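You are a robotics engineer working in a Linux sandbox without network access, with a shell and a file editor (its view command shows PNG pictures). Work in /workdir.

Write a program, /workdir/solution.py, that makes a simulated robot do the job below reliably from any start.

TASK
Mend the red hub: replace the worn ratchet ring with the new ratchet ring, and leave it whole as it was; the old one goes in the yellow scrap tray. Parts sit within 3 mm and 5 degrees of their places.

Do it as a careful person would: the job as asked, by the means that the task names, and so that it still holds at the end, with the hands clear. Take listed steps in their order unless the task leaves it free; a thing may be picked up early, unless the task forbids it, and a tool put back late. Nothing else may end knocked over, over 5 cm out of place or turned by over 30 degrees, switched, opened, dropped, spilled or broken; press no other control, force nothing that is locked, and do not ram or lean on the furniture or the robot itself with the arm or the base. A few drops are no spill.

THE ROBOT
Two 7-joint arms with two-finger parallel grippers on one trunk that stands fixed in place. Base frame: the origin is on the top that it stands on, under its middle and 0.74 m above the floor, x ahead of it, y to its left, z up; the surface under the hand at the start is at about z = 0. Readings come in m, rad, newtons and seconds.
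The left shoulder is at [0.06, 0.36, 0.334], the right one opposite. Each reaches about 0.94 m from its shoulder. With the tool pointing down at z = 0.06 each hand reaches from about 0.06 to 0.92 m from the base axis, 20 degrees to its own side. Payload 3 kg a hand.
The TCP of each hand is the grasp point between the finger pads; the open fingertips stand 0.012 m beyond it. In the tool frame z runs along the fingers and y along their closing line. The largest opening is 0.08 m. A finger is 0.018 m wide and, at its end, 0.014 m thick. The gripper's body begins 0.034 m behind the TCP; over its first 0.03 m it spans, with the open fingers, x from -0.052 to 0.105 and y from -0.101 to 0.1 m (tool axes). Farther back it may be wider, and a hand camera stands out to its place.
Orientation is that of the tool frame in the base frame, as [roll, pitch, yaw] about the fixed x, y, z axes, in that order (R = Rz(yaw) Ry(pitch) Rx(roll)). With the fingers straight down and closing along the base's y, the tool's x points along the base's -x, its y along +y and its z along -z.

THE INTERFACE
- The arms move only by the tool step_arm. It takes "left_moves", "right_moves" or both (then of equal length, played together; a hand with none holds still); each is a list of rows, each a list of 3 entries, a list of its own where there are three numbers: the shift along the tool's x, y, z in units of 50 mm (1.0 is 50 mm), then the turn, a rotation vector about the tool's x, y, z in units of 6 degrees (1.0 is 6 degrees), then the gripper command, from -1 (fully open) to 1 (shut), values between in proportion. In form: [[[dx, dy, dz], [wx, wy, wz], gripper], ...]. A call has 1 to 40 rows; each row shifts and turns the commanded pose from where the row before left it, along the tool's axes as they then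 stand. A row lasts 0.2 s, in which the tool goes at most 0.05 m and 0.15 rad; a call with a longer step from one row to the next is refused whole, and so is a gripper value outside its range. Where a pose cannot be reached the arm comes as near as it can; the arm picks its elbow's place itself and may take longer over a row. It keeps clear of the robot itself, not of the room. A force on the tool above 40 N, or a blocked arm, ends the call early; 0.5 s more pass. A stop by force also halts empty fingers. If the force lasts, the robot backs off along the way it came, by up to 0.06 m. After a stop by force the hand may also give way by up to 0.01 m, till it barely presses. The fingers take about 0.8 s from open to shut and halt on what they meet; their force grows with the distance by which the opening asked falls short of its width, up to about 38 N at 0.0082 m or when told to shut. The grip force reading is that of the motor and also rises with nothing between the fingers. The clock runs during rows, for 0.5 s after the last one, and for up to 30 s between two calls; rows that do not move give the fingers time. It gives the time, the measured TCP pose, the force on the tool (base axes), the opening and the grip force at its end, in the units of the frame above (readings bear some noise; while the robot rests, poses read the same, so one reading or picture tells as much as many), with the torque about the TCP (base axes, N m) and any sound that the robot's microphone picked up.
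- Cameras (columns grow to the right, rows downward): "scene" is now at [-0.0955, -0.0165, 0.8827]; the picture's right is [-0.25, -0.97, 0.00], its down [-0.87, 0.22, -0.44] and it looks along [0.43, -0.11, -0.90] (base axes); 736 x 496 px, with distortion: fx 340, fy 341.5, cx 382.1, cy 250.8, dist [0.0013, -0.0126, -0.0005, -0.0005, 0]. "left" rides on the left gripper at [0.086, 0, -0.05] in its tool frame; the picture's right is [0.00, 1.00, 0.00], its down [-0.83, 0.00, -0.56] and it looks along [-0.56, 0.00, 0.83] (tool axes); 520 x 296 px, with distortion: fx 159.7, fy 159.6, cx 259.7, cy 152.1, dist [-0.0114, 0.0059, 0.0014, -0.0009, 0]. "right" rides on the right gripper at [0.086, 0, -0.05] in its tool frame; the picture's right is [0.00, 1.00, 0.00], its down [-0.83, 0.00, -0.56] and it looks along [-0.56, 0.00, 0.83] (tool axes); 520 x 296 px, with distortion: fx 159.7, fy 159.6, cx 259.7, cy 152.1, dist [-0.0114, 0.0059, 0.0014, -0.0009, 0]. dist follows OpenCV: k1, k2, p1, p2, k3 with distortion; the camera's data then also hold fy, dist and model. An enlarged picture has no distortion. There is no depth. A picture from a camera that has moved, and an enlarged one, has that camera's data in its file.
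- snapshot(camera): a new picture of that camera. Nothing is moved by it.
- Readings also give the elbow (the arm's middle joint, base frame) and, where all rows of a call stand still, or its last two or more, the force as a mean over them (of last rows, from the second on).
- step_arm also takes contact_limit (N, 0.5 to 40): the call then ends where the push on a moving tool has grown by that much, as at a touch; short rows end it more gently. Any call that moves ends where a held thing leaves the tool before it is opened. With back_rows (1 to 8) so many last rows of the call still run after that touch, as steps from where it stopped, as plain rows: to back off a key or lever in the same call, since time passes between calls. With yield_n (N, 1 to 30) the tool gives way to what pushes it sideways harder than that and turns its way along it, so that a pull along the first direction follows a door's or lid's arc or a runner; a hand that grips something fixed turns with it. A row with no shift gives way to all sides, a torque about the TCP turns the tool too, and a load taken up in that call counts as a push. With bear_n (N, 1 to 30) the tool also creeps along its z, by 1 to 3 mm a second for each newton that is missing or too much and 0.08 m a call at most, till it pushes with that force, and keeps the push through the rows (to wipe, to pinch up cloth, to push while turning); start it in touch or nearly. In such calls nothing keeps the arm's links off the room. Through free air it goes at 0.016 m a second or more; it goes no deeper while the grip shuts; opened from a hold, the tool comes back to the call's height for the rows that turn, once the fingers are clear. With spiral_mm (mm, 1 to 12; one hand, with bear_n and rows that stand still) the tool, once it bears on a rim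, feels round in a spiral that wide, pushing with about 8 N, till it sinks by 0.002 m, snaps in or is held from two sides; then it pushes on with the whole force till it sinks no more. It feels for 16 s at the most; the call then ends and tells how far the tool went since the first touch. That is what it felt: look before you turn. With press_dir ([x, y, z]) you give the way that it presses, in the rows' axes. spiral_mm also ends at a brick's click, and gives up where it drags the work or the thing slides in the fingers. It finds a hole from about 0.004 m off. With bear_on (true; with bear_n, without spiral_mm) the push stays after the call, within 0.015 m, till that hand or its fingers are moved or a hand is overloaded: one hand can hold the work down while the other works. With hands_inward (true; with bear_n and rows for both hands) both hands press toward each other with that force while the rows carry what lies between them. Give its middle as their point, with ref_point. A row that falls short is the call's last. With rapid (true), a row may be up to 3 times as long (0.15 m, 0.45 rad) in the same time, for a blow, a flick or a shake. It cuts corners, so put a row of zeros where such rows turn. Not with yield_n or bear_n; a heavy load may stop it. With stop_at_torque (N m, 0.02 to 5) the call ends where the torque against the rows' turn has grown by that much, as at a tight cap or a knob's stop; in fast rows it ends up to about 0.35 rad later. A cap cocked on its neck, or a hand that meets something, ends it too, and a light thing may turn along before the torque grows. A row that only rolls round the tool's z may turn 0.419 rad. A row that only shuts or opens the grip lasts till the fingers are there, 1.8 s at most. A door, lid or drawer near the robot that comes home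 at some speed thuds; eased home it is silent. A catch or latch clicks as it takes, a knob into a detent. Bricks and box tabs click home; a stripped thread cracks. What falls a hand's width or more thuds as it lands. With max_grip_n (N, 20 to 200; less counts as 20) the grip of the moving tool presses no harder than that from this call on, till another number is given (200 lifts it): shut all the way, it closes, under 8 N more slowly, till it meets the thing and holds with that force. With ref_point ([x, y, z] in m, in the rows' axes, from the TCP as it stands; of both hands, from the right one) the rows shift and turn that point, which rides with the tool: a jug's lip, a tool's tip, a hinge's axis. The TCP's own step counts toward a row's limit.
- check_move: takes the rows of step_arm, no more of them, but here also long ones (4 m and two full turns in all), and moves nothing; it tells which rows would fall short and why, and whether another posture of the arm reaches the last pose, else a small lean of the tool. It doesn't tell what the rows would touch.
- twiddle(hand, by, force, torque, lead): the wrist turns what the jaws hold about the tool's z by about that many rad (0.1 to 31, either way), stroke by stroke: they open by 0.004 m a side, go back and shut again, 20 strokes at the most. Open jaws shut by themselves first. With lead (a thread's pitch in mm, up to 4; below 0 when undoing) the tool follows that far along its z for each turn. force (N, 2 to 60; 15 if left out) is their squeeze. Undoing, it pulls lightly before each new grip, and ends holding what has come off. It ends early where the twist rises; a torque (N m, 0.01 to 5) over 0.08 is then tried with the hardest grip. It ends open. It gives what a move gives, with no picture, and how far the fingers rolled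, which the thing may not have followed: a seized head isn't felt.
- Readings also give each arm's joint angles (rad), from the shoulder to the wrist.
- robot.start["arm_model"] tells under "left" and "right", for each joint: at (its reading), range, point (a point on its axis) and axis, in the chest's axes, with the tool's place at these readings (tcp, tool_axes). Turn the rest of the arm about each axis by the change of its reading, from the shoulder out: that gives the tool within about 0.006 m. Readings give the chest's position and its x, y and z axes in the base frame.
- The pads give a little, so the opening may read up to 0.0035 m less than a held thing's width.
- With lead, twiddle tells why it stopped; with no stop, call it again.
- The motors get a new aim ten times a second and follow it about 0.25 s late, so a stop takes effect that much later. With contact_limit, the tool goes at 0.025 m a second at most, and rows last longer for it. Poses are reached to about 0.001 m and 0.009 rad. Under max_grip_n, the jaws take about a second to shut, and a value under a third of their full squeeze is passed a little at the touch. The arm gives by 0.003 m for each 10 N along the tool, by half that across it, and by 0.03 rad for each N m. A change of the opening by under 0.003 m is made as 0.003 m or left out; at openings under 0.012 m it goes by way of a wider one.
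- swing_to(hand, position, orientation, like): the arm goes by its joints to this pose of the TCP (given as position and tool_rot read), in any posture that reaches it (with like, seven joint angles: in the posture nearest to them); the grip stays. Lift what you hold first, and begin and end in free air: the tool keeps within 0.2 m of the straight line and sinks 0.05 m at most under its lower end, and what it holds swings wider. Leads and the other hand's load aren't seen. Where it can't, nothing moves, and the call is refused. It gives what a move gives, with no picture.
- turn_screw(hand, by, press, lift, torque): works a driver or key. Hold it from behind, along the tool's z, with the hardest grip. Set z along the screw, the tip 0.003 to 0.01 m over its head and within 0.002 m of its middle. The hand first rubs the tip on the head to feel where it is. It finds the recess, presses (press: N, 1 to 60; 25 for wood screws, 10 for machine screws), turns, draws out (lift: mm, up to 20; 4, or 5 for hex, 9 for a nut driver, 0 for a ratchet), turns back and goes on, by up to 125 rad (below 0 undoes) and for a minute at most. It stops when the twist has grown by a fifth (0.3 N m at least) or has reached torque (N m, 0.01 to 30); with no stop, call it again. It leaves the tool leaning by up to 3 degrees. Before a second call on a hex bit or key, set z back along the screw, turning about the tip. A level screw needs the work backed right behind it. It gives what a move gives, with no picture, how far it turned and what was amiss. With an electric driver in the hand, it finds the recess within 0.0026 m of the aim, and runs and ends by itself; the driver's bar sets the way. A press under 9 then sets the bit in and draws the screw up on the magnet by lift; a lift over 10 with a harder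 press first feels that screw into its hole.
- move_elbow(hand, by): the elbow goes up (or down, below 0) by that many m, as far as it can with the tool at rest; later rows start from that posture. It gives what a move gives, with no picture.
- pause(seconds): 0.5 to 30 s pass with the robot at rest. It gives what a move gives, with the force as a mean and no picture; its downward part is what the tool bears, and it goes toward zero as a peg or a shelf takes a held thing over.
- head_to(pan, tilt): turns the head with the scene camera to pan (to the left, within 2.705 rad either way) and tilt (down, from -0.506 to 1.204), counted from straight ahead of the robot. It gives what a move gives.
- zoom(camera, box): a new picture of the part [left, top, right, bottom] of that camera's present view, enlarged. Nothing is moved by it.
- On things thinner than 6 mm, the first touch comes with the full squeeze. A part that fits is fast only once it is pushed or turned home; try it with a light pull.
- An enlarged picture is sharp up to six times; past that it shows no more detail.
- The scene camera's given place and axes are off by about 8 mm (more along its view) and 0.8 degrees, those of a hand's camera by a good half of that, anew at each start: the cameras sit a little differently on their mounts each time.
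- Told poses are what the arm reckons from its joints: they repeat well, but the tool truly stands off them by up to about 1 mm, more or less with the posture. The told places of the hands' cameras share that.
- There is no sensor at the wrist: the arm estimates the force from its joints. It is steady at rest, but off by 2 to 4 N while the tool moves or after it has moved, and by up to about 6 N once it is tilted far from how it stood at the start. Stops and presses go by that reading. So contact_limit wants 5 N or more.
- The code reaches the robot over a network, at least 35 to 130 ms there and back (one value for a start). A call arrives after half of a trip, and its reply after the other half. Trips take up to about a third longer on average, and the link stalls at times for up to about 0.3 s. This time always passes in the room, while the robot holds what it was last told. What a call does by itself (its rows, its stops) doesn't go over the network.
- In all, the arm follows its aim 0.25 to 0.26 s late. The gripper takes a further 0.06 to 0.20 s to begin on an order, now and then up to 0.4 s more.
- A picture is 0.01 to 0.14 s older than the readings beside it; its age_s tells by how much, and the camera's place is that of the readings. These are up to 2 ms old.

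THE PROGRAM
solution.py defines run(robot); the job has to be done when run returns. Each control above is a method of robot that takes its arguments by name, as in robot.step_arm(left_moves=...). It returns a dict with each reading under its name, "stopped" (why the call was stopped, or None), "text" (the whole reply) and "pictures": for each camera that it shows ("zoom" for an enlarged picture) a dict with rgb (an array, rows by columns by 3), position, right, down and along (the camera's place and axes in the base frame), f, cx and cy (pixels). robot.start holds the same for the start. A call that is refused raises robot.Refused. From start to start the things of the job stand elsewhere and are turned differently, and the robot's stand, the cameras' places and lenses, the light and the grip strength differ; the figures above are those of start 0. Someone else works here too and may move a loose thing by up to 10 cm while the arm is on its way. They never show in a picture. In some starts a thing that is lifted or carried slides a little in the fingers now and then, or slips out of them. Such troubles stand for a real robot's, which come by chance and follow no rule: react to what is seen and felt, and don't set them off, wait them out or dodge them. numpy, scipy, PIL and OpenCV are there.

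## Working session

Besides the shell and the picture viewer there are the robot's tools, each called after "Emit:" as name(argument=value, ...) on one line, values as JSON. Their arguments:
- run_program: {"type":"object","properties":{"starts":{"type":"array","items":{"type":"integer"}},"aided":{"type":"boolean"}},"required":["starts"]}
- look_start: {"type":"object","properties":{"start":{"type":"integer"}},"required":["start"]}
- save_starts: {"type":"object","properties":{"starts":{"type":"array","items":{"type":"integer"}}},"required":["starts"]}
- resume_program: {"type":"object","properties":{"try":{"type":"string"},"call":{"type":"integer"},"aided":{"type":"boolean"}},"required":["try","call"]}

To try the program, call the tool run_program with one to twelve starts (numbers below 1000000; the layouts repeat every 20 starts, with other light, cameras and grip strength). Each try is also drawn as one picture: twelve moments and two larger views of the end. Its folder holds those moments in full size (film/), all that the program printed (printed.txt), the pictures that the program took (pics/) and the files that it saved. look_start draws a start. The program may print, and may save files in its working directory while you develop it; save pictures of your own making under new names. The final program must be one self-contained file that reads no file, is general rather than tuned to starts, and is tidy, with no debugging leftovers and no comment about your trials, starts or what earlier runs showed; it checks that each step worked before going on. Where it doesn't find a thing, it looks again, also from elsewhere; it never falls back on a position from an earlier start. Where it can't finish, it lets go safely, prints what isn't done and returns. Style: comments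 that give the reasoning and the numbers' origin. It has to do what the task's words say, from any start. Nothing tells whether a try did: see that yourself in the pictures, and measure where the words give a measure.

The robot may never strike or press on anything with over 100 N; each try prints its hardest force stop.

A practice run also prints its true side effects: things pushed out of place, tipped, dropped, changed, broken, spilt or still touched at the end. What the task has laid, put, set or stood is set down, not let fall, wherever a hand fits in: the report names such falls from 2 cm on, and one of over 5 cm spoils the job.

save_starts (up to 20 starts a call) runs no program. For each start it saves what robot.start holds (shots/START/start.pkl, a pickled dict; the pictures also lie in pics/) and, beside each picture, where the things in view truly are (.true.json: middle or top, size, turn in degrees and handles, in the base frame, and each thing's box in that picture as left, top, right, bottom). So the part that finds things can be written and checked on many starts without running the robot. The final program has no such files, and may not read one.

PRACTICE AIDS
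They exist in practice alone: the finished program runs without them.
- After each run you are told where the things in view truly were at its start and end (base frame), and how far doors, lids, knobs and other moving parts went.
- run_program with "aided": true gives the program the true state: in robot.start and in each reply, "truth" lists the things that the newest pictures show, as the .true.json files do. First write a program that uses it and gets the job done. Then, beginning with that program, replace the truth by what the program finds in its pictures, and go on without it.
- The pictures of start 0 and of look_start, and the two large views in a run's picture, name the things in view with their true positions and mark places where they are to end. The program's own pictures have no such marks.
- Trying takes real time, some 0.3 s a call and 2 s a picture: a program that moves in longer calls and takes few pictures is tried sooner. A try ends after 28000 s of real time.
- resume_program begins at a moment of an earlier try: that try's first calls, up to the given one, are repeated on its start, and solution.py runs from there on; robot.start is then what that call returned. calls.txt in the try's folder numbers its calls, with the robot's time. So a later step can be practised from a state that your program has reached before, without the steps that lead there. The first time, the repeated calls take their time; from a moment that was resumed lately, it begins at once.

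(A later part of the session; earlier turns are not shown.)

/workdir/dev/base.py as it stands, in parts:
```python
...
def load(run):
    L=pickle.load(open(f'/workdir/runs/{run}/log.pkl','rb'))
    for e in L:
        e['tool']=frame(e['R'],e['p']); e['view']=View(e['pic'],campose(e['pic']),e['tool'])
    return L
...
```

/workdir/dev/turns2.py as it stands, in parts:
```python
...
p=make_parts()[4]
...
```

Emit:
run_program(starts=[66,67,68,69,70,71,72,73,74,75,76,77])

```text
start 66: the program ran to its end; ended at 503 s after 366 calls; force stops 0; side effects: none; picture: runs/038_start66/film.png
truly, at the start (base frame, m): new ratchet ring middle [0.161, -0.097, 0.005], turned -36.0 degrees; black freehub body middle [0.31, -0.215, 0.14], turned -90.0 degrees; axle end cap middle [0.31, -0.215, 0.168], turned -90.0 degrees; scrap top [0.42, -0.36, 0.004], turned -90.0 degrees; sprocket cluster middle [0.33, -0.606, 0.072], turned 90.0 degrees; twenty-one-tooth sprocket middle [0.332, -0.525, 0.054], turned 180.0 degrees; seventeen-tooth sprocket middle [0.331, -0.485, 0.046], turned 180.0 degrees; fifteen-tooth sprocket middle [0.33, -0.564, 0.042], turned -90.0 degrees; nineteen-tooth sprocket middle [0.332, -0.645, 0.05], turned 180.0 degrees; hub service leaflet middle [0.623, -0.261, 0.133], turned -86.0 degrees; sprocket holder middle [0.33, -0.565, 0.019], turned -90.0 degrees; bike computer middle [0.49, 0.04, 0.009], turned -90.0 degrees; short silver riser middle [0.38, 0.04, 0.005], turned -90.0 degrees; yellow scrap tray middle [0.42, -0.36, 0.015], turned -90.0 degrees; grey arm pad middle [0.39, 0.127, 0.011], turned -90.0 degrees; cassette leaflet middle [0.634, -0.755, 0.133], turned -90.0 degrees
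truly, at the end (base frame, m): black freehub body middle [0.31, -0.215, 0.14], turned -90.0 degrees; axle end cap middle [0.31, -0.215, 0.168], turned -90.0 degrees; worn ratchet ring middle [0.413, -0.336, 0.009], turned -135.0 degrees; scrap top [0.42, -0.36, 0.004], turned -90.0 degrees
The hub is mended, and the worn ring lies in the scrap tray.

start 67: the program ran to its end; ended at 505 s after 342 calls; force stops 0; side effects: none; picture: runs/038_start67/film.png
truly, at the start (base frame, m): new ratchet ring middle [0.4, 0.105, 0.005], turned -89.0 degrees; black freehub body middle [0.31, 0.035, 0.14], turned -90.0 degrees; axle end cap middle [0.31, 0.035, 0.168], turned -90.0 degrees; scrap top [0.42, -0.11, 0.004], turned -90.0 degrees; hub service leaflet middle [0.606, -0.044, 0.133], turned -85.0 degrees; twenty-one-tooth sprocket middle [0.332, -0.275, 0.054], turned 180.0 degrees; seventeen-tooth sprocket middle [0.331, -0.235, 0.046], turned 180.0 degrees; yellow scrap tray middle [0.42, -0.11, 0.015], turned -90.0 degrees; sprocket cluster middle [0.33, -0.356, 0.072], turned 90.0 degrees; fifteen-tooth sprocket middle [0.33, -0.314, 0.042], turned -90.0 degrees
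truly, at the end (base frame, m): new ratchet ring middle [0.31, 0.035, 0.124], turned -89.0 degrees; black freehub body middle [0.31, 0.035, 0.14], turned -90.0 degrees; axle end cap middle [0.31, 0.035, 0.168], turned -90.0 degrees; worn ratchet ring middle [0.416, -0.108, 0.009], turned -90.0 degrees; scrap top [0.42, -0.11, 0.004], turned -90.0 degrees
The hub is mended, and the worn ring lies in the scrap tray.

start 68: the program ran to its end; ended at 513 s after 367 calls; force stops 0; side effects: none; picture: runs/038_start68/film.png
truly, at the start (base frame, m): new ratchet ring middle [0.331, -0.07, 0.005], turned -160.0 degrees; black freehub body middle [0.31, -0.215, 0.14], turned -90.0 degrees; axle end cap middle [0.31, -0.215, 0.168], turned -90.0 degrees; scrap top [0.42, -0.36, 0.004], turned -90.0 degrees; seventeen-tooth sprocket middle [0.331, -0.485, 0.046], turned 180.0 degrees; twenty-one-tooth sprocket middle [0.332, -0.525, 0.054], turned 180.0 degrees; sprocket cluster middle [0.33, -0.606, 0.072], turned 90.0 degrees; fifteen-tooth sprocket middle [0.33, -0.564, 0.042], turned -90.0 degrees; hub service leaflet middle [0.615, -0.271, 0.133], turned -85.0 degrees; yellow scrap tray middle [0.42, -0.36, 0.015], turned -90.0 degrees; sprocket holder middle [0.33, -0.565, 0.019], turned -90.0 degrees; nineteen-tooth sprocket middle [0.332, -0.645, 0.05], turned 180.0 degrees; bike computer middle [0.49, 0.04, 0.009], turned -90.0 degrees; short silver riser middle [0.38, 0.04, 0.005], turned -90.0 degrees; grey arm pad middle [0.39, 0.127, 0.011], turned -90.0 degrees; tall red riser middle [0.26, 0.04, 0.01], turned -90.0 degrees
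truly, at the end (base frame, m): new ratchet ring middle [0.31, -0.215, 0.124], turned -161.0 degrees; black freehub body middle [0.31, -0.215, 0.14], turned -90.0 degrees; axle end cap middle [0.31, -0.215, 0.168], turned -89.0 degrees; worn ratchet ring middle [0.412, -0.336, 0.009], turned -135.0 degrees; scrap top [0.42, -0.36, 0.004], turned -90.0 degrees
The hub is mended, and the worn ring lies in the scrap tray.

start 69: the program ran to its end; ended at 476 s after 355 calls; force stops 0; side effects: none; picture: runs/038_start69/film.png
truly, at the start (base frame, m): new ratchet ring middle [0.2, -0.145, 0.005], turned 51.0 degrees; black freehub body middle [0.31, -0.215, 0.14], turned -90.0 degrees; axle end cap middle [0.31, -0.215, 0.168], turned -90.0 degrees; scrap top [0.42, -0.36, 0.004], turned -90.0 degrees; twenty-one-tooth sprocket middle [0.332, -0.525, 0.054], turned 180.0 degrees; seventeen-tooth sprocket middle [0.331, -0.485, 0.046], turned 180.0 degrees; sprocket cluster middle [0.33, -0.606, 0.072], turned 90.0 degrees; fifteen-tooth sprocket middle [0.33, -0.564, 0.042], turned -90.0 degrees; hub service leaflet middle [0.588, -0.293, 0.133], turned -91.0 degrees; nineteen-tooth sprocket middle [0.332, -0.645, 0.05], turned 180.0 degrees; yellow scrap tray middle [0.42, -0.36, 0.015], turned -90.0 degrees; sprocket holder middle [0.33, -0.565, 0.019], turned -90.0 degrees
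truly, at the end (base frame, m): black freehub body middle [0.31, -0.215, 0.14], turned -89.0 degrees; axle end cap middle [0.31, -0.215, 0.168], turned -90.0 degrees; worn ratchet ring middle [0.404, -0.341, 0.009], turned -90.0 degrees; scrap top [0.42, -0.36, 0.004], turned -90.0 degrees
The hub is mended, and the worn ring lies in the scrap tray.

start 70: the program ran to its end; ended at 682 s after 441 calls; force stops 0; side effects: none; picture: runs/038_start70/film.png
truly, at the start (base frame, m): new ratchet ring middle [0.189, -0.042, 0.005], turned 88.0 degrees; black freehub body middle [0.31, -0.115, 0.14], turned -90.0 degrees; axle end cap middle [0.31, -0.115, 0.168], turned -90.0 degrees; scrap top [0.42, -0.26, 0.004], turned -90.0 degrees; twenty-one-tooth sprocket middle [0.332, -0.425, 0.054], turned 180.0 degrees; sprocket cluster middle [0.33, -0.506, 0.072], turned 90.0 degrees; seventeen-tooth sprocket middle [0.331, -0.385, 0.046], turned 180.0 degrees; fifteen-tooth sprocket middle [0.33, -0.464, 0.042], turned -90.0 degrees; nineteen-tooth sprocket middle [0.332, -0.545, 0.05], turned 180.0 degrees; hub service leaflet middle [0.633, -0.121, 0.133], turned -90.0 degrees; sprocket holder middle [0.33, -0.465, 0.019], turned -90.0 degrees; yellow scrap tray middle [0.42, -0.26, 0.015], turned -90.0 degrees; bike computer middle [0.49, 0.14, 0.009], turned -90.0 degrees
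truly, at the end (base frame, m): black freehub body middle [0.31, -0.115, 0.14], turned -76.0 degrees; axle end cap middle [0.31, -0.115, 0.168], turned 31.0 degrees; worn ratchet ring middle [0.417, -0.26, 0.009], turned -90.0 degrees; scrap top [0.42, -0.26, 0.004], turned -90.0 degrees
the part slipped out of the fingers
looking for the spring
The hub is mended, and the worn ring lies in the scrap tray.

start 71: the program ran to its end; ended at 538 s after 387 calls; force stops 0; side effects: none; picture: runs/038_start71/film.png
truly, at the start (base frame, m): new ratchet ring middle [0.26, -0.046, 0.005], turned -178.0 degrees; black freehub body middle [0.31, 0.035, 0.14], turned -90.0 degrees; axle end cap middle [0.31, 0.035, 0.168], turned -90.0 degrees; scrap top [0.42, -0.11, 0.004], turned -90.0 degrees; hub service leaflet middle [0.626, -0.059, 0.133], turned -89.0 degrees; twenty-one-tooth sprocket middle [0.332, -0.275, 0.054], turned 180.0 degrees; seventeen-tooth sprocket middle [0.331, -0.235, 0.046], turned 180.0 degrees; sprocket cluster middle [0.33, -0.356, 0.072], turned 90.0 degrees; yellow scrap tray middle [0.42, -0.11, 0.015], turned -90.0 degrees; fifteen-tooth sprocket middle [0.33, -0.315, 0.042], turned -90.0 degrees; nineteen-tooth sprocket middle [0.332, -0.395, 0.05], turned 180.0 degrees; sprocket holder middle [0.33, -0.315, 0.019], turned -90.0 degrees; cassette leaflet middle [0.633, -0.505, 0.133], turned -90.0 degrees; bike computer middle [0.49, 0.29, 0.009], turned -90.0 degrees
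truly, at the end (base frame, m): black freehub body middle [0.31, 0.035, 0.14], turned -90.0 degrees; axle end cap middle [0.31, 0.035, 0.168], turned -89.0 degrees; worn ratchet ring middle [0.417, -0.108, 0.009], turned -90.0 degrees; scrap top [0.42, -0.11, 0.004], turned -90.0 degrees
The hub is mended, and the worn ring lies in the scrap tray.

start 72: the program ran to its end; ended at 621 s after 427 calls; force stops 0; side effects: none; picture: runs/038_start72/film.png
truly, at the start (base frame, m): new ratchet ring middle [0.352, -0.008, 0.005], turned 110.0 degrees; black freehub body middle [0.31, -0.115, 0.14], turned -90.0 degrees; axle end cap middle [0.31, -0.115, 0.168], turned -90.0 degrees; scrap top [0.42, -0.26, 0.004], turned -90.0 degrees; sprocket cluster middle [0.33, -0.506, 0.072], turned 90.0 degrees; twenty-one-tooth sprocket middle [0.332, -0.425, 0.054], turned 180.0 degrees; nineteen-tooth sprocket middle [0.332, -0.545, 0.05], turned 180.0 degrees; fifteen-tooth sprocket middle [0.33, -0.465, 0.042], turned -90.0 degrees; cassette leaflet middle [0.633, -0.655, 0.133], turned -90.0 degrees; hub service leaflet middle [0.587, -0.17, 0.133], turned -90.0 degrees; seventeen-tooth sprocket middle [0.331, -0.385, 0.046], turned 180.0 degrees; sprocket holder middle [0.33, -0.465, 0.019], turned -90.0 degrees; yellow scrap tray middle [0.42, -0.26, 0.015], turned -90.0 degrees
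truly, at the end (base frame, m): new ratchet ring middle [0.31, -0.116, 0.124], turned 79.0 degrees; black freehub body middle [0.31, -0.115, 0.14], turned -48.0 degrees; axle end cap middle [0.31, -0.115, 0.168], turned -90.0 degrees; worn ratchet ring middle [0.417, -0.259, 0.009], turned -90.0 degrees; scrap top [0.42, -0.26, 0.004], turned -90.0 degrees
the freehub body is no longer where it was
looking for the freehub body
The hub is mended, and the worn ring lies in the scrap tray.

start 73: the program ran to its end; ended at 588 s after 422 calls; force stops 0; side effects: none; picture: runs/038_start73/film.png
truly, at the start (base frame, m): new ratchet ring middle [0.21, -0.234, 0.005], turned -153.0 degrees; black freehub body middle [0.31, -0.215, 0.14], turned -90.0 degrees; axle end cap middle [0.31, -0.215, 0.168], turned -90.0 degrees; scrap top [0.42, -0.36, 0.004], turned -90.0 degrees; hub service leaflet middle [0.613, -0.245, 0.133], turned -97.0 degrees; bike computer middle [0.49, 0.04, 0.009], turned -90.0 degrees; twenty-one-tooth sprocket middle [0.332, -0.525, 0.054], turned 180.0 degrees; seventeen-tooth sprocket middle [0.331, -0.485, 0.046], turned 180.0 degrees; sprocket cluster middle [0.33, -0.606, 0.072], turned 90.0 degrees; short silver riser middle [0.38, 0.04, 0.005], turned -90.0 degrees; fifteen-tooth sprocket middle [0.33, -0.564, 0.042], turned -90.0 degrees; grey arm pad middle [0.39, 0.127, 0.011], turned -90.0 degrees; nineteen-tooth sprocket middle [0.332, -0.645, 0.05], turned 180.0 degrees
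truly, at the end (base frame, m): black freehub body middle [0.31, -0.215, 0.14], turned -75.0 degrees; axle end cap middle [0.31, -0.215, 0.168], turned -90.0 degrees; worn ratchet ring middle [0.415, -0.356, 0.009], turned 90.0 degrees; scrap top [0.42, -0.36, 0.004], turned -90.0 degrees
the new ring is no longer where it was
looking for the new ring
The hub is mended, and the worn ring lies in the scrap tray.

start 74: the program ran to its end; ended at 537 s after 364 calls; force stops 0; side effects: none; picture: runs/038_start74/film.png
truly, at the start (base frame, m): new ratchet ring middle [0.374, -0.043, 0.005], turned 1.0 degrees; black freehub body middle [0.31, -0.115, 0.14], turned -90.0 degrees; axle end cap middle [0.31, -0.115, 0.168], turned -90.0 degrees; scrap top [0.42, -0.26, 0.004], turned -90.0 degrees; sprocket cluster middle [0.33, -0.506, 0.072], turned 90.0 degrees; twenty-one-tooth sprocket middle [0.332, -0.425, 0.054], turned 180.0 degrees; seventeen-tooth sprocket middle [0.331, -0.385, 0.046], turned 180.0 degrees; hub service leaflet middle [0.635, -0.131, 0.133], turned -89.0 degrees; fifteen-tooth sprocket middle [0.33, -0.464, 0.042], turned -90.0 degrees; nineteen-tooth sprocket middle [0.332, -0.545, 0.05], turned 180.0 degrees; sprocket holder middle [0.33, -0.465, 0.019], turned -90.0 degrees; bike computer middle [0.49, 0.14, 0.009], turned -90.0 degrees; yellow scrap tray middle [0.42, -0.26, 0.015], turned -90.0 degrees; short silver riser middle [0.38, 0.14, 0.005], turned -90.0 degrees
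truly, at the end (base frame, m): new ratchet ring middle [0.31, -0.115, 0.124], turned 121.0 degrees; black freehub body middle [0.31, -0.115, 0.14], turned -90.0 degrees; axle end cap middle [0.31, -0.115, 0.168], turned -91.0 degrees; worn ratchet ring middle [0.416, -0.26, 0.009], turned -90.0 degrees; scrap top [0.42, -0.26, 0.004], turned -90.0 degrees
The hub is mended, and the worn ring lies in the scrap tray.

start 75: the program ran to its end; ended at 756 s after 481 calls; force stops 0; side effects: none; picture: runs/038_start75/film.png
truly, at the start (base frame, m): new ratchet ring middle [0.222, -0.273, 0.005], turned 162.0 degrees; black freehub body middle [0.31, -0.265, 0.14], turned -90.0 degrees; axle end cap middle [0.31, -0.265, 0.168], turned -90.0 degrees; scrap top [0.42, -0.41, 0.004], turned -90.0 degrees; sprocket cluster middle [0.33, -0.656, 0.072], turned 90.0 degrees; twenty-one-tooth sprocket middle [0.332, -0.575, 0.054], turned 180.0 degrees; seventeen-tooth sprocket middle [0.331, -0.535, 0.046], turned 180.0 degrees; fifteen-tooth sprocket middle [0.33, -0.614, 0.042], turned -90.0 degrees; nineteen-tooth sprocket middle [0.332, -0.695, 0.05], turned 180.0 degrees; sprocket holder middle [0.33, -0.615, 0.019], turned -90.0 degrees; yellow scrap tray middle [0.42, -0.41, 0.015], turned -90.0 degrees; bike computer middle [0.49, -0.01, 0.009], turned -90.0 degrees; short silver riser middle [0.38, -0.01, 0.005], turned -90.0 degrees; grey arm pad middle [0.39, 0.077, 0.011], turned -90.0 degrees; hub service leaflet middle [0.599, -0.282, 0.133], turned -93.0 degrees; cassette leaflet middle [0.634, -0.805, 0.133], turned -90.0 degrees
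truly, at the end (base frame, m): black freehub body middle [0.31, -0.265, 0.14], turned -90.0 degrees; axle end cap middle [0.31, -0.265, 0.168], turned -91.0 degrees; worn ratchet ring middle [0.419, -0.412, 0.009], turned -83.0 degrees; scrap top [0.42, -0.41, 0.004], turned -90.0 degrees
The hub is mended, and the worn ring lies in the scrap tray.

start 76: the program ran to its end; ended at 588 s after 420 calls; force stops 0; side effects: none; picture: runs/038_start76/film.png
truly, at the start (base frame, m): new ratchet ring middle [0.19, -0.135, 0.005], turned -43.0 degrees; black freehub body middle [0.31, -0.165, 0.14], turned -90.0 degrees; axle end cap middle [0.31, -0.165, 0.168], turned -90.0 degrees; scrap top [0.42, -0.31, 0.004], turned -90.0 degrees; hub service leaflet middle [0.609, -0.199, 0.133], turned -88.0 degrees; sprocket cluster middle [0.33, -0.556, 0.072], turned 90.0 degrees; twenty-one-tooth sprocket middle [0.332, -0.475, 0.054], turned 180.0 degrees; seventeen-tooth sprocket middle [0.331, -0.435, 0.046], turned 180.0 degrees; bike computer middle [0.49, 0.09, 0.009], turned -90.0 degrees; fifteen-tooth sprocket middle [0.33, -0.514, 0.042], turned -90.0 degrees; nineteen-tooth sprocket middle [0.332, -0.595, 0.05], turned 180.0 degrees; short silver riser middle [0.38, 0.09, 0.005], turned -90.0 degrees
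truly, at the end (base frame, m): black freehub body middle [0.31, -0.165, 0.14], turned -90.0 degrees; axle end cap middle [0.31, -0.165, 0.168], turned -89.0 degrees; worn ratchet ring middle [0.416, -0.312, 0.009], turned -90.0 degrees; scrap top [0.42, -0.31, 0.004], turned -90.0 degrees
The hub is mended, and the worn ring lies in the scrap tray.

start 77: the program ran to its end; ended at 979 s after 626 calls; force stops 0; side effects: none; picture: runs/038_start77/film.png
truly, at the start (base frame, m): new ratchet ring middle [0.205, -0.152, 0.005], turned 124.0 degrees; black freehub body middle [0.31, -0.265, 0.14], turned -90.0 degrees; axle end cap middle [0.31, -0.265, 0.168], turned -90.0 degrees; scrap top [0.42, -0.41, 0.004], turned -90.0 degrees; twenty-one-tooth sprocket middle [0.332, -0.575, 0.054], turned 180.0 degrees; seventeen-tooth sprocket middle [0.331, -0.535, 0.046], turned 180.0 degrees; sprocket cluster middle [0.33, -0.656, 0.072], turned 90.0 degrees; fifteen-tooth sprocket middle [0.33, -0.614, 0.042], turned -90.0 degrees; nineteen-tooth sprocket middle [0.332, -0.695, 0.05], turned 180.0 degrees; sprocket holder middle [0.33, -0.615, 0.019], turned -90.0 degrees; yellow scrap tray middle [0.42, -0.41, 0.015], turned -90.0 degrees; bike computer middle [0.49, -0.01, 0.009], turned -90.0 degrees; hub service leaflet middle [0.618, -0.316, 0.133], turned -91.0 degrees
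truly, at the end (base frame, m): black freehub body middle [0.31, -0.265, 0.14], turned -60.0 degrees; axle end cap middle [0.31, -0.265, 0.168], turned -90.0 degrees; worn ratchet ring middle [0.42, -0.42, 0.009], turned -60.0 degrees; scrap top [0.42, -0.41, 0.004], turned -90.0 degrees
the part slipped out of the fingers
looking for the worn ring
the part slipped out of the fingers
looking for the spring
The hub is mended, and the worn ring lies in the scrap tray.
```

```bash
cd /workdir && cat > dev/inside.py <<'E'
# for each run: the last picture of the axle that shows the gold ring (so: spring on, body not yet)
import sys,glob,json,cv2,numpy as np,re,pickle
ims=[]
for d in sorted(glob.glob(f'runs/{sys.argv[1]}_start*'),key=lambda d:int(d.split('start')[1])):
    n=int(d.split('start')[1]); hub=None
    for f in glob.glob(f'shots/{n%20}/pics/*.true.json')+glob.glob(f'shots/{n%20}/*.true.json'):
        t=json.load(open(f)); t=t if isinstance(t,list) else t.get('things',[])
        for x in t:
            if x['name'] in('axle end cap','black freehub body'): hub=np.array([*(x.get('centre') or x['middle'])[:2],.124])
    best=None
    for f in sorted(glob.glob(d+'/pics/*_zoom.json'),key=lambda f:int(f.split('/')[-1].split('_')[0])):
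        j=json.load(open(f)); p=np.array(j['position'])
        if abs(p[2]-.27)>.01 or np.linalg.norm(p[:2]-hub[:2])>.1: continue
        im=cv2.imread(f[:-4]+'png'); q=np.array([j['right'],j['down'],j['along']])@(hub-p)
        u,v=(q[:2]/q[2]*j['f']+[j['cx'],j['cy']]).astype(int)
        c=im[max(v-45,0):v+45,max(u-70,0):u+70].astype(float)+1
        if c.size and ((c[...,0]/c[...,1]<.45)&(c[...,2]/c[...,1]<1.7)&(c[...,1]>50)).mean()>.08: best=(f,im,u)
    f,im,u=best; u=int(np.clip(u,130,390)); im=im[:,u-130:u+130].copy(); cv2.putText(im,f"{n}:{f.split('/')[-1][:4]}",(4,16),0,.55,(255,0,255),2); ims.append(im)
while len(ims)%6: ims.append(ims[0]*0)
cv2.imwrite('m.png',np.vstack([np.hstack(ims[i:i+6]) for i in range(0,len(ims),6)]))
E
python3 dev/inside.py 038
```

```text
(no output)
```

View /workdir/m.png

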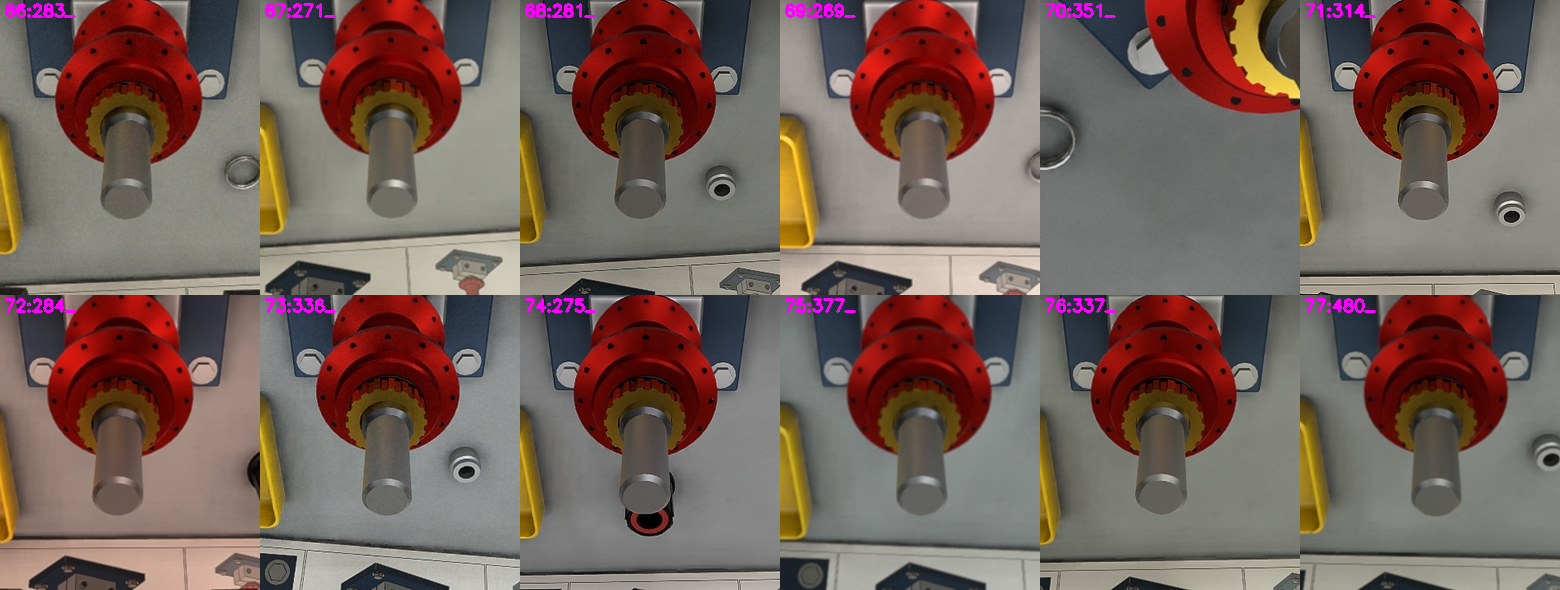

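```bash
cd /workdir && python3 - <<'E'
s=open('dev/inside.py').read()
s=s.replace("    best=None\n","    best=None; nxt=False\n").replace("continue\n        im=","continue\n        if abs(j['f']-797)>120 and 0: continue\n        im=")
s=s.replace(".mean()>.08: best=(f,im,u)",".mean()>.08: nxt=True\n        elif nxt and 150<u<370 and 60<v<200: best=(f,im,u); nxt=False")
open('dev/inside.py','w').write(s)
E
python3 dev/inside.py 038
```

```text
(no output)
```

View /workdir/m.png

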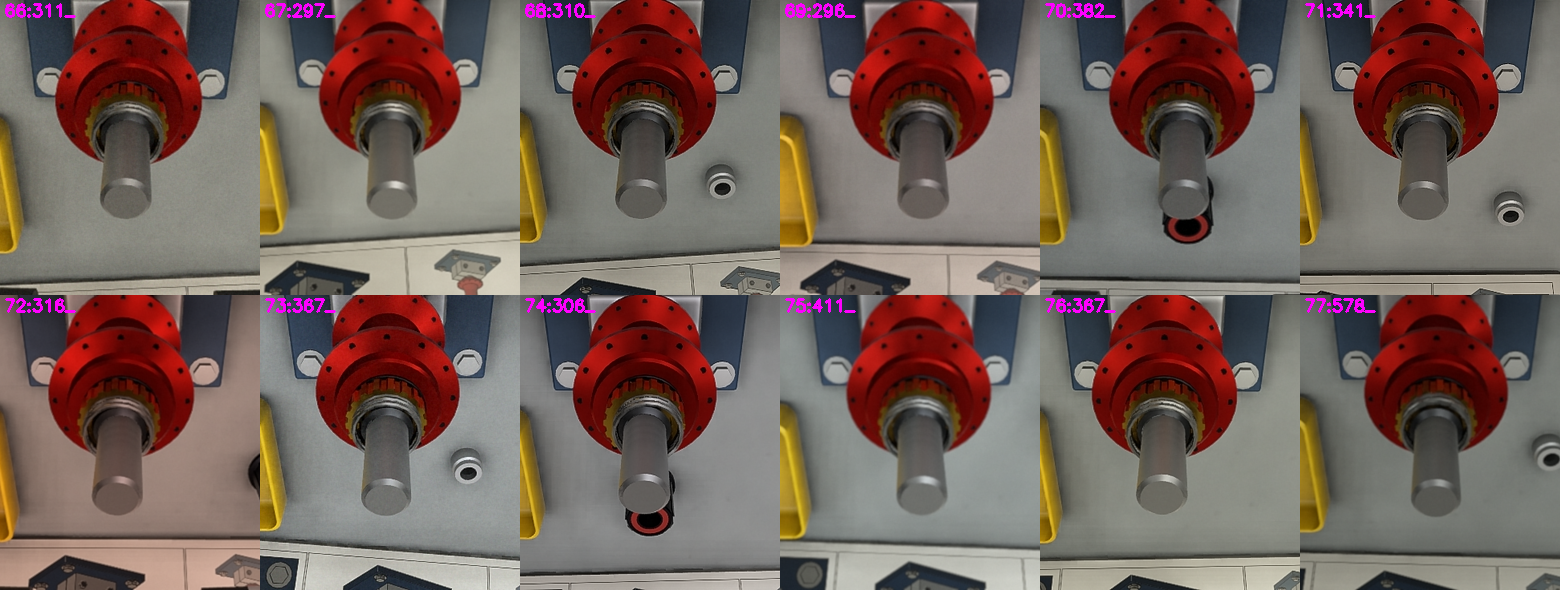

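Emit:
run_program(starts=[78,79,80,81,82,83,84,85,86,87,88,89])

```text
start 78: the program ran to its end; ended at 535 s after 361 calls; force stops 0; side effects: none; picture: runs/039_start78/film.png
truly, at the start (base frame, m): new ratchet ring middle [0.142, 0.15, 0.005], turned 126.0 degrees; black freehub body middle [0.31, 0.035, 0.14], turned -90.0 degrees; axle end cap middle [0.31, 0.035, 0.168], turned -90.0 degrees; scrap top [0.42, -0.11, 0.004], turned -90.0 degrees; hub service leaflet middle [0.604, -0.002, 0.133], turned -94.0 degrees; bike computer middle [0.49, 0.29, 0.009], turned -90.0 degrees; grey arm pad middle [0.39, 0.377, 0.011], turned -90.0 degrees; twenty-one-tooth sprocket middle [0.332, -0.275, 0.054], turned 180.0 degrees; seventeen-tooth sprocket middle [0.331, -0.235, 0.046], turned 180.0 degrees; sprocket cluster middle [0.33, -0.356, 0.072], turned 90.0 degrees; short silver riser middle [0.38, 0.29, 0.005], turned -90.0 degrees; yellow scrap tray middle [0.42, -0.11, 0.015], turned -90.0 degrees; fifteen-tooth sprocket middle [0.33, -0.314, 0.042], turned -90.0 degrees; cassette leaflet middle [0.634, -0.505, 0.133], turned -90.0 degrees; bar extension middle [0.364, 0.465, 0.042], turned -90.0 degrees
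truly, at the end (base frame, m): black freehub body middle [0.31, 0.035, 0.14], turned -90.0 degrees; axle end cap middle [0.31, 0.035, 0.168], turned -90.0 degrees; worn ratchet ring middle [0.416, -0.108, 0.009], turned -90.0 degrees; scrap top [0.42, -0.11, 0.004], turned -90.0 degrees
The hub is mended, and the worn ring lies in the scrap tray.

start 79: the program ran to its end; ended at 531 s after 366 calls; force stops 0; side effects: none; picture: runs/039_start79/film.png
truly, at the start (base frame, m): new ratchet ring middle [0.264, 0.143, 0.005], turned -145.0 degrees; black freehub body middle [0.26, -0.015, 0.14], turned -90.0 degrees; axle end cap middle [0.26, -0.015, 0.168], turned -90.0 degrees; scrap top [0.37, -0.16, 0.004], turned -90.0 degrees; hub service leaflet middle [0.574, -0.018, 0.133], turned -89.0 degrees; cassette leaflet middle [0.584, -0.555, 0.133], turned -90.0 degrees; bike computer middle [0.44, 0.24, 0.009], turned -90.0 degrees
truly, at the end (base frame, m): black freehub body middle [0.26, -0.015, 0.14], turned -90.0 degrees; axle end cap middle [0.26, -0.015, 0.168], turned -90.0 degrees; worn ratchet ring middle [0.368, -0.16, 0.009], turned -89.0 degrees; scrap top [0.37, -0.16, 0.004], turned -90.0 degrees
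The hub is mended, and the worn ring lies in the scrap tray.

start 80: the program ran to its end; ended at 490 s after 353 calls; force stops 0; side effects: none; picture: runs/039_start80/film.png
truly, at the start (base frame, m): new ratchet ring middle [0.217, -0.186, 0.005], turned -24.0 degrees; black freehub body middle [0.31, -0.165, 0.14], turned -90.0 degrees; axle end cap middle [0.31, -0.165, 0.168], turned -90.0 degrees; scrap top [0.42, -0.31, 0.004], turned -90.0 degrees; twenty-one-tooth sprocket middle [0.332, -0.475, 0.054], turned 180.0 degrees; sprocket cluster middle [0.33, -0.556, 0.072], turned 90.0 degrees; seventeen-tooth sprocket middle [0.331, -0.435, 0.046], turned 180.0 degrees; fifteen-tooth sprocket middle [0.33, -0.514, 0.042], turned -90.0 degrees; nineteen-tooth sprocket middle [0.332, -0.595, 0.05], turned 180.0 degrees; bike computer middle [0.49, 0.09, 0.009], turned -90.0 degrees; sprocket holder middle [0.33, -0.515, 0.019], turned -90.0 degrees; hub service leaflet middle [0.611, -0.221, 0.133], turned -85.0 degrees; yellow scrap tray middle [0.42, -0.31, 0.015], turned -90.0 degrees; short silver riser middle [0.38, 0.09, 0.005], turned -90.0 degrees; grey arm pad middle [0.39, 0.177, 0.011], turned -90.0 degrees
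truly, at the end (base frame, m): black freehub body middle [0.31, -0.165, 0.14], turned -91.0 degrees; axle end cap middle [0.31, -0.165, 0.168], turned -94.0 degrees; worn ratchet ring middle [0.417, -0.312, 0.009], turned -90.0 degrees; scrap top [0.42, -0.31, 0.004], turned -90.0 degrees
The hub is mended, and the worn ring lies in the scrap tray.

start 81: the program ran to its end; ended at 499 s after 352 calls; force stops 0; side effects: none; picture: runs/039_start81/film.png
truly, at the start (base frame, m): new ratchet ring middle [0.362, -0.123, 0.005], turned 10.0 degrees; black freehub body middle [0.26, -0.215, 0.14], turned -90.0 degrees; axle end cap middle [0.26, -0.215, 0.168], turned -90.0 degrees; scrap top [0.37, -0.36, 0.004], turned -90.0 degrees; sprocket cluster middle [0.28, -0.606, 0.072], turned 90.0 degrees; twenty-one-tooth sprocket middle [0.282, -0.525, 0.054], turned 180.0 degrees; fifteen-tooth sprocket middle [0.28, -0.564, 0.042], turned -90.0 degrees; seventeen-tooth sprocket middle [0.281, -0.485, 0.046], turned 180.0 degrees; nineteen-tooth sprocket middle [0.282, -0.645, 0.05], turned 180.0 degrees; hub service leaflet middle [0.564, -0.238, 0.133], turned -98.0 degrees; sprocket holder middle [0.28, -0.565, 0.019], turned -90.0 degrees; bike computer middle [0.44, 0.04, 0.009], turned -90.0 degrees; cassette leaflet middle [0.584, -0.755, 0.133], turned -90.0 degrees; yellow scrap tray middle [0.37, -0.36, 0.015], turned -90.0 degrees; short silver riser middle [0.33, 0.04, 0.005], turned -90.0 degrees; grey arm pad middle [0.34, 0.127, 0.011], turned -90.0 degrees
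truly, at the end (base frame, m): new ratchet ring middle [0.26, -0.215, 0.124], turned 26.0 degrees; black freehub body middle [0.26, -0.215, 0.14], turned -90.0 degrees; axle end cap middle [0.26, -0.215, 0.168], turned -91.0 degrees; worn ratchet ring middle [0.368, -0.36, 0.009], turned -90.0 degrees; scrap top [0.37, -0.36, 0.004], turned -90.0 degrees; yellow scrap tray middle [0.37, -0.36, 0.015], turned -90.0 degrees; seventeen-tooth sprocket middle [0.281, -0.485, 0.046], turned 180.0 degrees; twenty-one-tooth sprocket middle [0.282, -0.525, 0.054], turned 180.0 degrees; hub service leaflet middle [0.564, -0.238, 0.133], turned -98.0 degrees; fifteen-tooth sprocket middle [0.28, -0.564, 0.042], turned -90.0 degrees; sprocket holder middle [0.28, -0.565, 0.019], turned -90.0 degrees; sprocket cluster middle [0.28, -0.606, 0.072], turned 90.0 degrees; short silver riser middle [0.33, 0.04, 0.005], turned -90.0 degrees; bike computer middle [0.44, 0.04, 0.009], turned -90.0 degrees; tall red riser middle [0.21, 0.04, 0.01], turned -90.0 degrees
The hub is mended, and the worn ring lies in the scrap tray.

start 82: the program ran to its end; ended at 644 s after 490 calls; force stops 0; side effects: none; picture: runs/039_start82/film.png
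truly, at the start (base frame, m): new ratchet ring middle [0.433, 0.129, 0.005], turned -129.0 degrees; black freehub body middle [0.31, 0.035, 0.14], turned -90.0 degrees; axle end cap middle [0.31, 0.035, 0.168], turned -90.0 degrees; scrap top [0.42, -0.11, 0.004], turned -90.0 degrees; hub service leaflet middle [0.625, -0.04, 0.133], turned -91.0 degrees; bike computer middle [0.49, 0.29, 0.009], turned -90.0 degrees; yellow scrap tray middle [0.42, -0.11, 0.015], turned -90.0 degrees; seventeen-tooth sprocket middle [0.331, -0.235, 0.046], turned 180.0 degrees; twenty-one-tooth sprocket middle [0.332, -0.275, 0.054], turned 180.0 degrees; short silver riser middle [0.38, 0.29, 0.005], turned -90.0 degrees; grey arm pad middle [0.39, 0.377, 0.011], turned -90.0 degrees; sprocket cluster middle [0.33, -0.356, 0.072], turned 90.0 degrees; fifteen-tooth sprocket middle [0.33, -0.314, 0.042], turned -90.0 degrees
truly, at the end (base frame, m): black freehub body middle [0.31, 0.035, 0.14], turned -90.0 degrees; axle end cap middle [0.31, 0.035, 0.168], turned -107.0 degrees; worn ratchet ring middle [0.416, -0.108, 0.009], turned -90.0 degrees; scrap top [0.42, -0.11, 0.004], turned -90.0 degrees
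the end cap is no longer in the fingers
looking for the end cap
the end cap was not found
looking for the end cap
The hub is mended, and the worn ring lies in the scrap tray.

start 83: the program ran to its end; ended at 597 s after 435 calls; force stops 0; side effects: none; picture: runs/039_start83/film.png
truly, at the start (base frame, m): new ratchet ring middle [0.218, -0.089, 0.005], turned -163.0 degrees; black freehub body middle [0.31, -0.215, 0.14], turned -90.0 degrees; axle end cap middle [0.31, -0.215, 0.168], turned -90.0 degrees; scrap top [0.42, -0.36, 0.004], turned -90.0 degrees; hub service leaflet middle [0.636, -0.233, 0.133], turned -91.0 degrees; bike computer middle [0.49, 0.04, 0.009], turned -90.0 degrees; seventeen-tooth sprocket middle [0.331, -0.485, 0.046], turned 180.0 degrees; twenty-one-tooth sprocket middle [0.332, -0.525, 0.054], turned 180.0 degrees; sprocket cluster middle [0.33, -0.606, 0.072], turned 90.0 degrees; short silver riser middle [0.38, 0.04, 0.005], turned -90.0 degrees; fifteen-tooth sprocket middle [0.33, -0.564, 0.042], turned -90.0 degrees; yellow scrap tray middle [0.42, -0.36, 0.015], turned -90.0 degrees; grey arm pad middle [0.39, 0.127, 0.011], turned -90.0 degrees; nineteen-tooth sprocket middle [0.332, -0.645, 0.05], turned 180.0 degrees; sprocket holder middle [0.33, -0.565, 0.019], turned -90.0 degrees; tall red riser middle [0.26, 0.04, 0.01], turned -90.0 degrees
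truly, at the end (base frame, m): black freehub body middle [0.31, -0.215, 0.14], turned -90.0 degrees; axle end cap middle [0.31, -0.215, 0.168], turned -90.0 degrees; worn ratchet ring middle [0.416, -0.336, 0.009], turned -135.0 degrees; scrap top [0.42, -0.36, 0.004], turned -90.0 degrees
the spring is no longer where it was
looking for the spring
The hub is mended, and the worn ring lies in the scrap tray.

start 84: the program ran to its end; ended at 502 s after 359 calls; force stops 0; side effects: none; picture: runs/039_start84/film.png
truly, at the start (base frame, m): new ratchet ring middle [0.403, -0.209, 0.005], turned -114.0 degrees; black freehub body middle [0.26, -0.215, 0.14], turned -90.0 degrees; axle end cap middle [0.26, -0.215, 0.168], turned -90.0 degrees; scrap top [0.37, -0.36, 0.004], turned -90.0 degrees; sprocket cluster middle [0.28, -0.606, 0.072], turned 90.0 degrees; twenty-one-tooth sprocket middle [0.282, -0.525, 0.054], turned 180.0 degrees; fifteen-tooth sprocket middle [0.28, -0.564, 0.042], turned -90.0 degrees; nineteen-tooth sprocket middle [0.282, -0.645, 0.05], turned 180.0 degrees; seventeen-tooth sprocket middle [0.281, -0.485, 0.046], turned 180.0 degrees; hub service leaflet middle [0.56, -0.235, 0.133], turned -84.0 degrees; sprocket holder middle [0.28, -0.565, 0.019], turned -90.0 degrees
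truly, at the end (base frame, m): new ratchet ring middle [0.26, -0.216, 0.124], turned -115.0 degrees; black freehub body middle [0.26, -0.215, 0.14], turned -90.0 degrees; axle end cap middle [0.26, -0.215, 0.168], turned -91.0 degrees; worn ratchet ring middle [0.369, -0.361, 0.009], turned -90.0 degrees; scrap top [0.37, -0.36, 0.004], turned -90.0 degrees
The hub is mended, and the worn ring lies in the scrap tray.

start 85: the program ran to its end; ended at 525 s after 403 calls; force stops 0; side effects: none; picture: runs/039_start85/film.png
truly, at the start (base frame, m): new ratchet ring middle [0.168, -0.006, 0.005], turned 180.0 degrees; black freehub body middle [0.26, 0.085, 0.14], turned -90.0 degrees; axle end cap middle [0.26, 0.085, 0.168], turned -90.0 degrees; scrap top [0.37, -0.06, 0.004], turned -90.0 degrees; hub service leaflet middle [0.557, 0.004, 0.133], turned -83.0 degrees
truly, at the end (base frame, m): black freehub body middle [0.26, 0.085, 0.14], turned -90.0 degrees; axle end cap middle [0.26, 0.085, 0.168], turned -90.0 degrees; worn ratchet ring middle [0.365, -0.059, 0.009], turned -90.0 degrees; scrap top [0.37, -0.06, 0.004], turned -90.0 degrees
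The hub is mended, and the worn ring lies in the scrap tray.

start 86: the program ran to its end; ended at 613 s after 430 calls; force stops 0; side effects: none; picture: runs/039_start86/film.png
truly, at the start (base frame, m): new ratchet ring middle [0.161, -0.097, 0.005], turned -36.0 degrees; black freehub body middle [0.31, -0.215, 0.14], turned -90.0 degrees; axle end cap middle [0.31, -0.215, 0.168], turned -90.0 degrees; scrap top [0.42, -0.36, 0.004], turned -90.0 degrees; twenty-one-tooth sprocket middle [0.332, -0.525, 0.054], turned 180.0 degrees; seventeen-tooth sprocket middle [0.331, -0.485, 0.046], turned 180.0 degrees; sprocket cluster middle [0.33, -0.606, 0.072], turned 90.0 degrees; fifteen-tooth sprocket middle [0.33, -0.565, 0.042], turned -90.0 degrees; yellow scrap tray middle [0.42, -0.36, 0.015], turned -90.0 degrees; nineteen-tooth sprocket middle [0.332, -0.645, 0.05], turned 180.0 degrees; hub service leaflet middle [0.623, -0.261, 0.133], turned -86.0 degrees; sprocket holder middle [0.33, -0.565, 0.019], turned -90.0 degrees; cassette leaflet middle [0.633, -0.755, 0.133], turned -90.0 degrees; bike computer middle [0.49, 0.04, 0.009], turned -90.0 degrees
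truly, at the end (base frame, m): black freehub body middle [0.31, -0.215, 0.14], turned -89.0 degrees; axle end cap middle [0.31, -0.215, 0.168], turned -79.0 degrees; worn ratchet ring middle [0.416, -0.333, 0.009], turned 150.0 degrees; scrap top [0.42, -0.36, 0.004], turned -90.0 degrees
the part slipped out of the fingers
looking for the end cap
The hub is mended, and the worn ring lies in the scrap tray.

start 87: the program ran to its end; ended at 488 s after 347 calls; force stops 0; side effects: none; picture: runs/039_start87/film.png
truly, at the start (base frame, m): new ratchet ring middle [0.4, 0.105, 0.005], turned -89.0 degrees; black freehub body middle [0.31, 0.035, 0.14], turned -90.0 degrees; axle end cap middle [0.31, 0.035, 0.168], turned -90.0 degrees; scrap top [0.42, -0.11, 0.004], turned -90.0 degrees; hub service leaflet middle [0.606, -0.044, 0.133], turned -85.0 degrees; bike computer middle [0.49, 0.29, 0.009], turned -90.0 degrees
truly, at the end (base frame, m): black freehub body middle [0.31, 0.035, 0.14], turned -90.0 degrees; axle end cap middle [0.31, 0.035, 0.168], turned -89.0 degrees; worn ratchet ring middle [0.417, -0.109, 0.009], turned -90.0 degrees; scrap top [0.42, -0.11, 0.004], turned -90.0 degrees
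The hub is mended, and the worn ring lies in the scrap tray.

start 88: the program ran to its end; ended at 493 s after 363 calls; force stops 0; side effects: none; picture: runs/039_start88/film.png
truly, at the start (base frame, m): new ratchet ring middle [0.331, -0.07, 0.005], turned -160.0 degrees; black freehub body middle [0.31, -0.215, 0.14], turned -90.0 degrees; axle end cap middle [0.31, -0.215, 0.168], turned -90.0 degrees; scrap top [0.42, -0.36, 0.004], turned -90.0 degrees; twenty-one-tooth sprocket middle [0.332, -0.525, 0.054], turned 180.0 degrees; sprocket cluster middle [0.33, -0.606, 0.072], turned 90.0 degrees; seventeen-tooth sprocket middle [0.331, -0.485, 0.046], turned 180.0 degrees; hub service leaflet middle [0.615, -0.271, 0.133], turned -85.0 degrees; fifteen-tooth sprocket middle [0.33, -0.564, 0.042], turned -90.0 degrees; nineteen-tooth sprocket middle [0.332, -0.645, 0.05], turned 180.0 degrees; sprocket holder middle [0.33, -0.565, 0.019], turned -90.0 degrees; bike computer middle [0.49, 0.04, 0.009], turned -90.0 degrees; yellow scrap tray middle [0.42, -0.36, 0.015], turned -90.0 degrees; short silver riser middle [0.38, 0.04, 0.005], turned -90.0 degrees
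truly, at the end (base frame, m): black freehub body middle [0.31, -0.215, 0.14], turned -90.0 degrees; axle end cap middle [0.31, -0.215, 0.168], turned -90.0 degrees; worn ratchet ring middle [0.411, -0.337, 0.009], turned -135.0 degrees; scrap top [0.42, -0.36, 0.004], turned -90.0 degrees
The hub is mended, and the worn ring lies in the scrap tray.

start 89: the program ran to its end; ended at 498 s after 362 calls; force stops 0; side effects: none; picture: runs/039_start89/film.png
truly, at the start (base frame, m): new ratchet ring middle [0.2, -0.145, 0.005], turned 51.0 degrees; black freehub body middle [0.31, -0.215, 0.14], turned -90.0 degrees; axle end cap middle [0.31, -0.215, 0.168], turned -90.0 degrees; scrap top [0.42, -0.36, 0.004], turned -90.0 degrees; sprocket cluster middle [0.33, -0.606, 0.072], turned 90.0 degrees; twenty-one-tooth sprocket middle [0.332, -0.525, 0.054], turned 180.0 degrees; nineteen-tooth sprocket middle [0.332, -0.645, 0.05], turned 180.0 degrees; fifteen-tooth sprocket middle [0.33, -0.564, 0.042], turned -90.0 degrees; seventeen-tooth sprocket middle [0.331, -0.485, 0.046], turned 180.0 degrees; sprocket holder middle [0.33, -0.565, 0.019], turned -90.0 degrees; hub service leaflet middle [0.588, -0.293, 0.133], turned -91.0 degrees; bike computer middle [0.49, 0.04, 0.009], turned -90.0 degrees; short silver riser middle [0.38, 0.04, 0.005], turned -90.0 degrees
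truly, at the end (base frame, m): black freehub body middle [0.31, -0.215, 0.14], turned -90.0 degrees; axle end cap middle [0.31, -0.215, 0.168], turned -90.0 degrees; worn ratchet ring middle [0.407, -0.341, 0.009], turned 105.0 degrees; scrap top [0.42, -0.36, 0.004], turned -90.0 degrees
The hub is mended, and the worn ring lies in the scrap tray.
```

```bash
cd /workdir && python3 dev/inside.py 039 && cp m.png m1.png; head -c 600 runs/039_start82/calls.txt; echo; grep -n "pause\|head_to" runs/039_start82/calls.txt | cut -c1-80
```

```text
1 1.8 s step_arm
2 2.9 s step_arm
3 4.6 s step_arm
4 6.1 s swing_to
5 8.3 s swing_to
6 9.8 s swing_to
7 11.3 s swing_to
8 14.4 s swing_to
9 15.8 s step_arm
10 17.7 s swing_to
11 19.1 s swing_to
12 21.2 s swing_to
13 22.6 s swing_to
14 24.2 s swing_to
15 26.6 s swing_to
16 28.0 s head_to
17 28.1 s zoom
18 30.1 s head_to
19 30.1 s zoom
20 31.7 s head_to
21 31.7 s zoom
22 34.9 s swing_to
23 36.5 s swing_to
24 38.0 s swing_to
25 39.6 s swing_to
26 41.1 s swing_to
27 42.7 s swing_to
28 42.7 s check_move
29 43.9 s step_arm
30 45.2 s step_arm
31 45.3 s zoom
32 46.6 s step_arm
33 46.7 s zoom
34 47.3 s
16:16 28.0 s head_to
18:18 30.1 s head_to
20:20 31.7 s head_to
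118:118 143.8 s pause
201:201 254.6 s head_to
203:203 256.6 s head_to
205:205 258.2 s head_toTraceback (most recent call last):
  File "/workdir/dev/inside.py", line 20, in <module>
    f,im,u=best; u=int(np.clip(u,130,390)); im=im[:,u-130:u+130].copy(); cv2.putText(im,f"{n}:{f.split('/')[-1][:4]}",(4,16),0,.55,(255,0,255),2); ims.append(im)
    ^^^^^^
TypeError: cannot unpack non-iterable NoneType object
```

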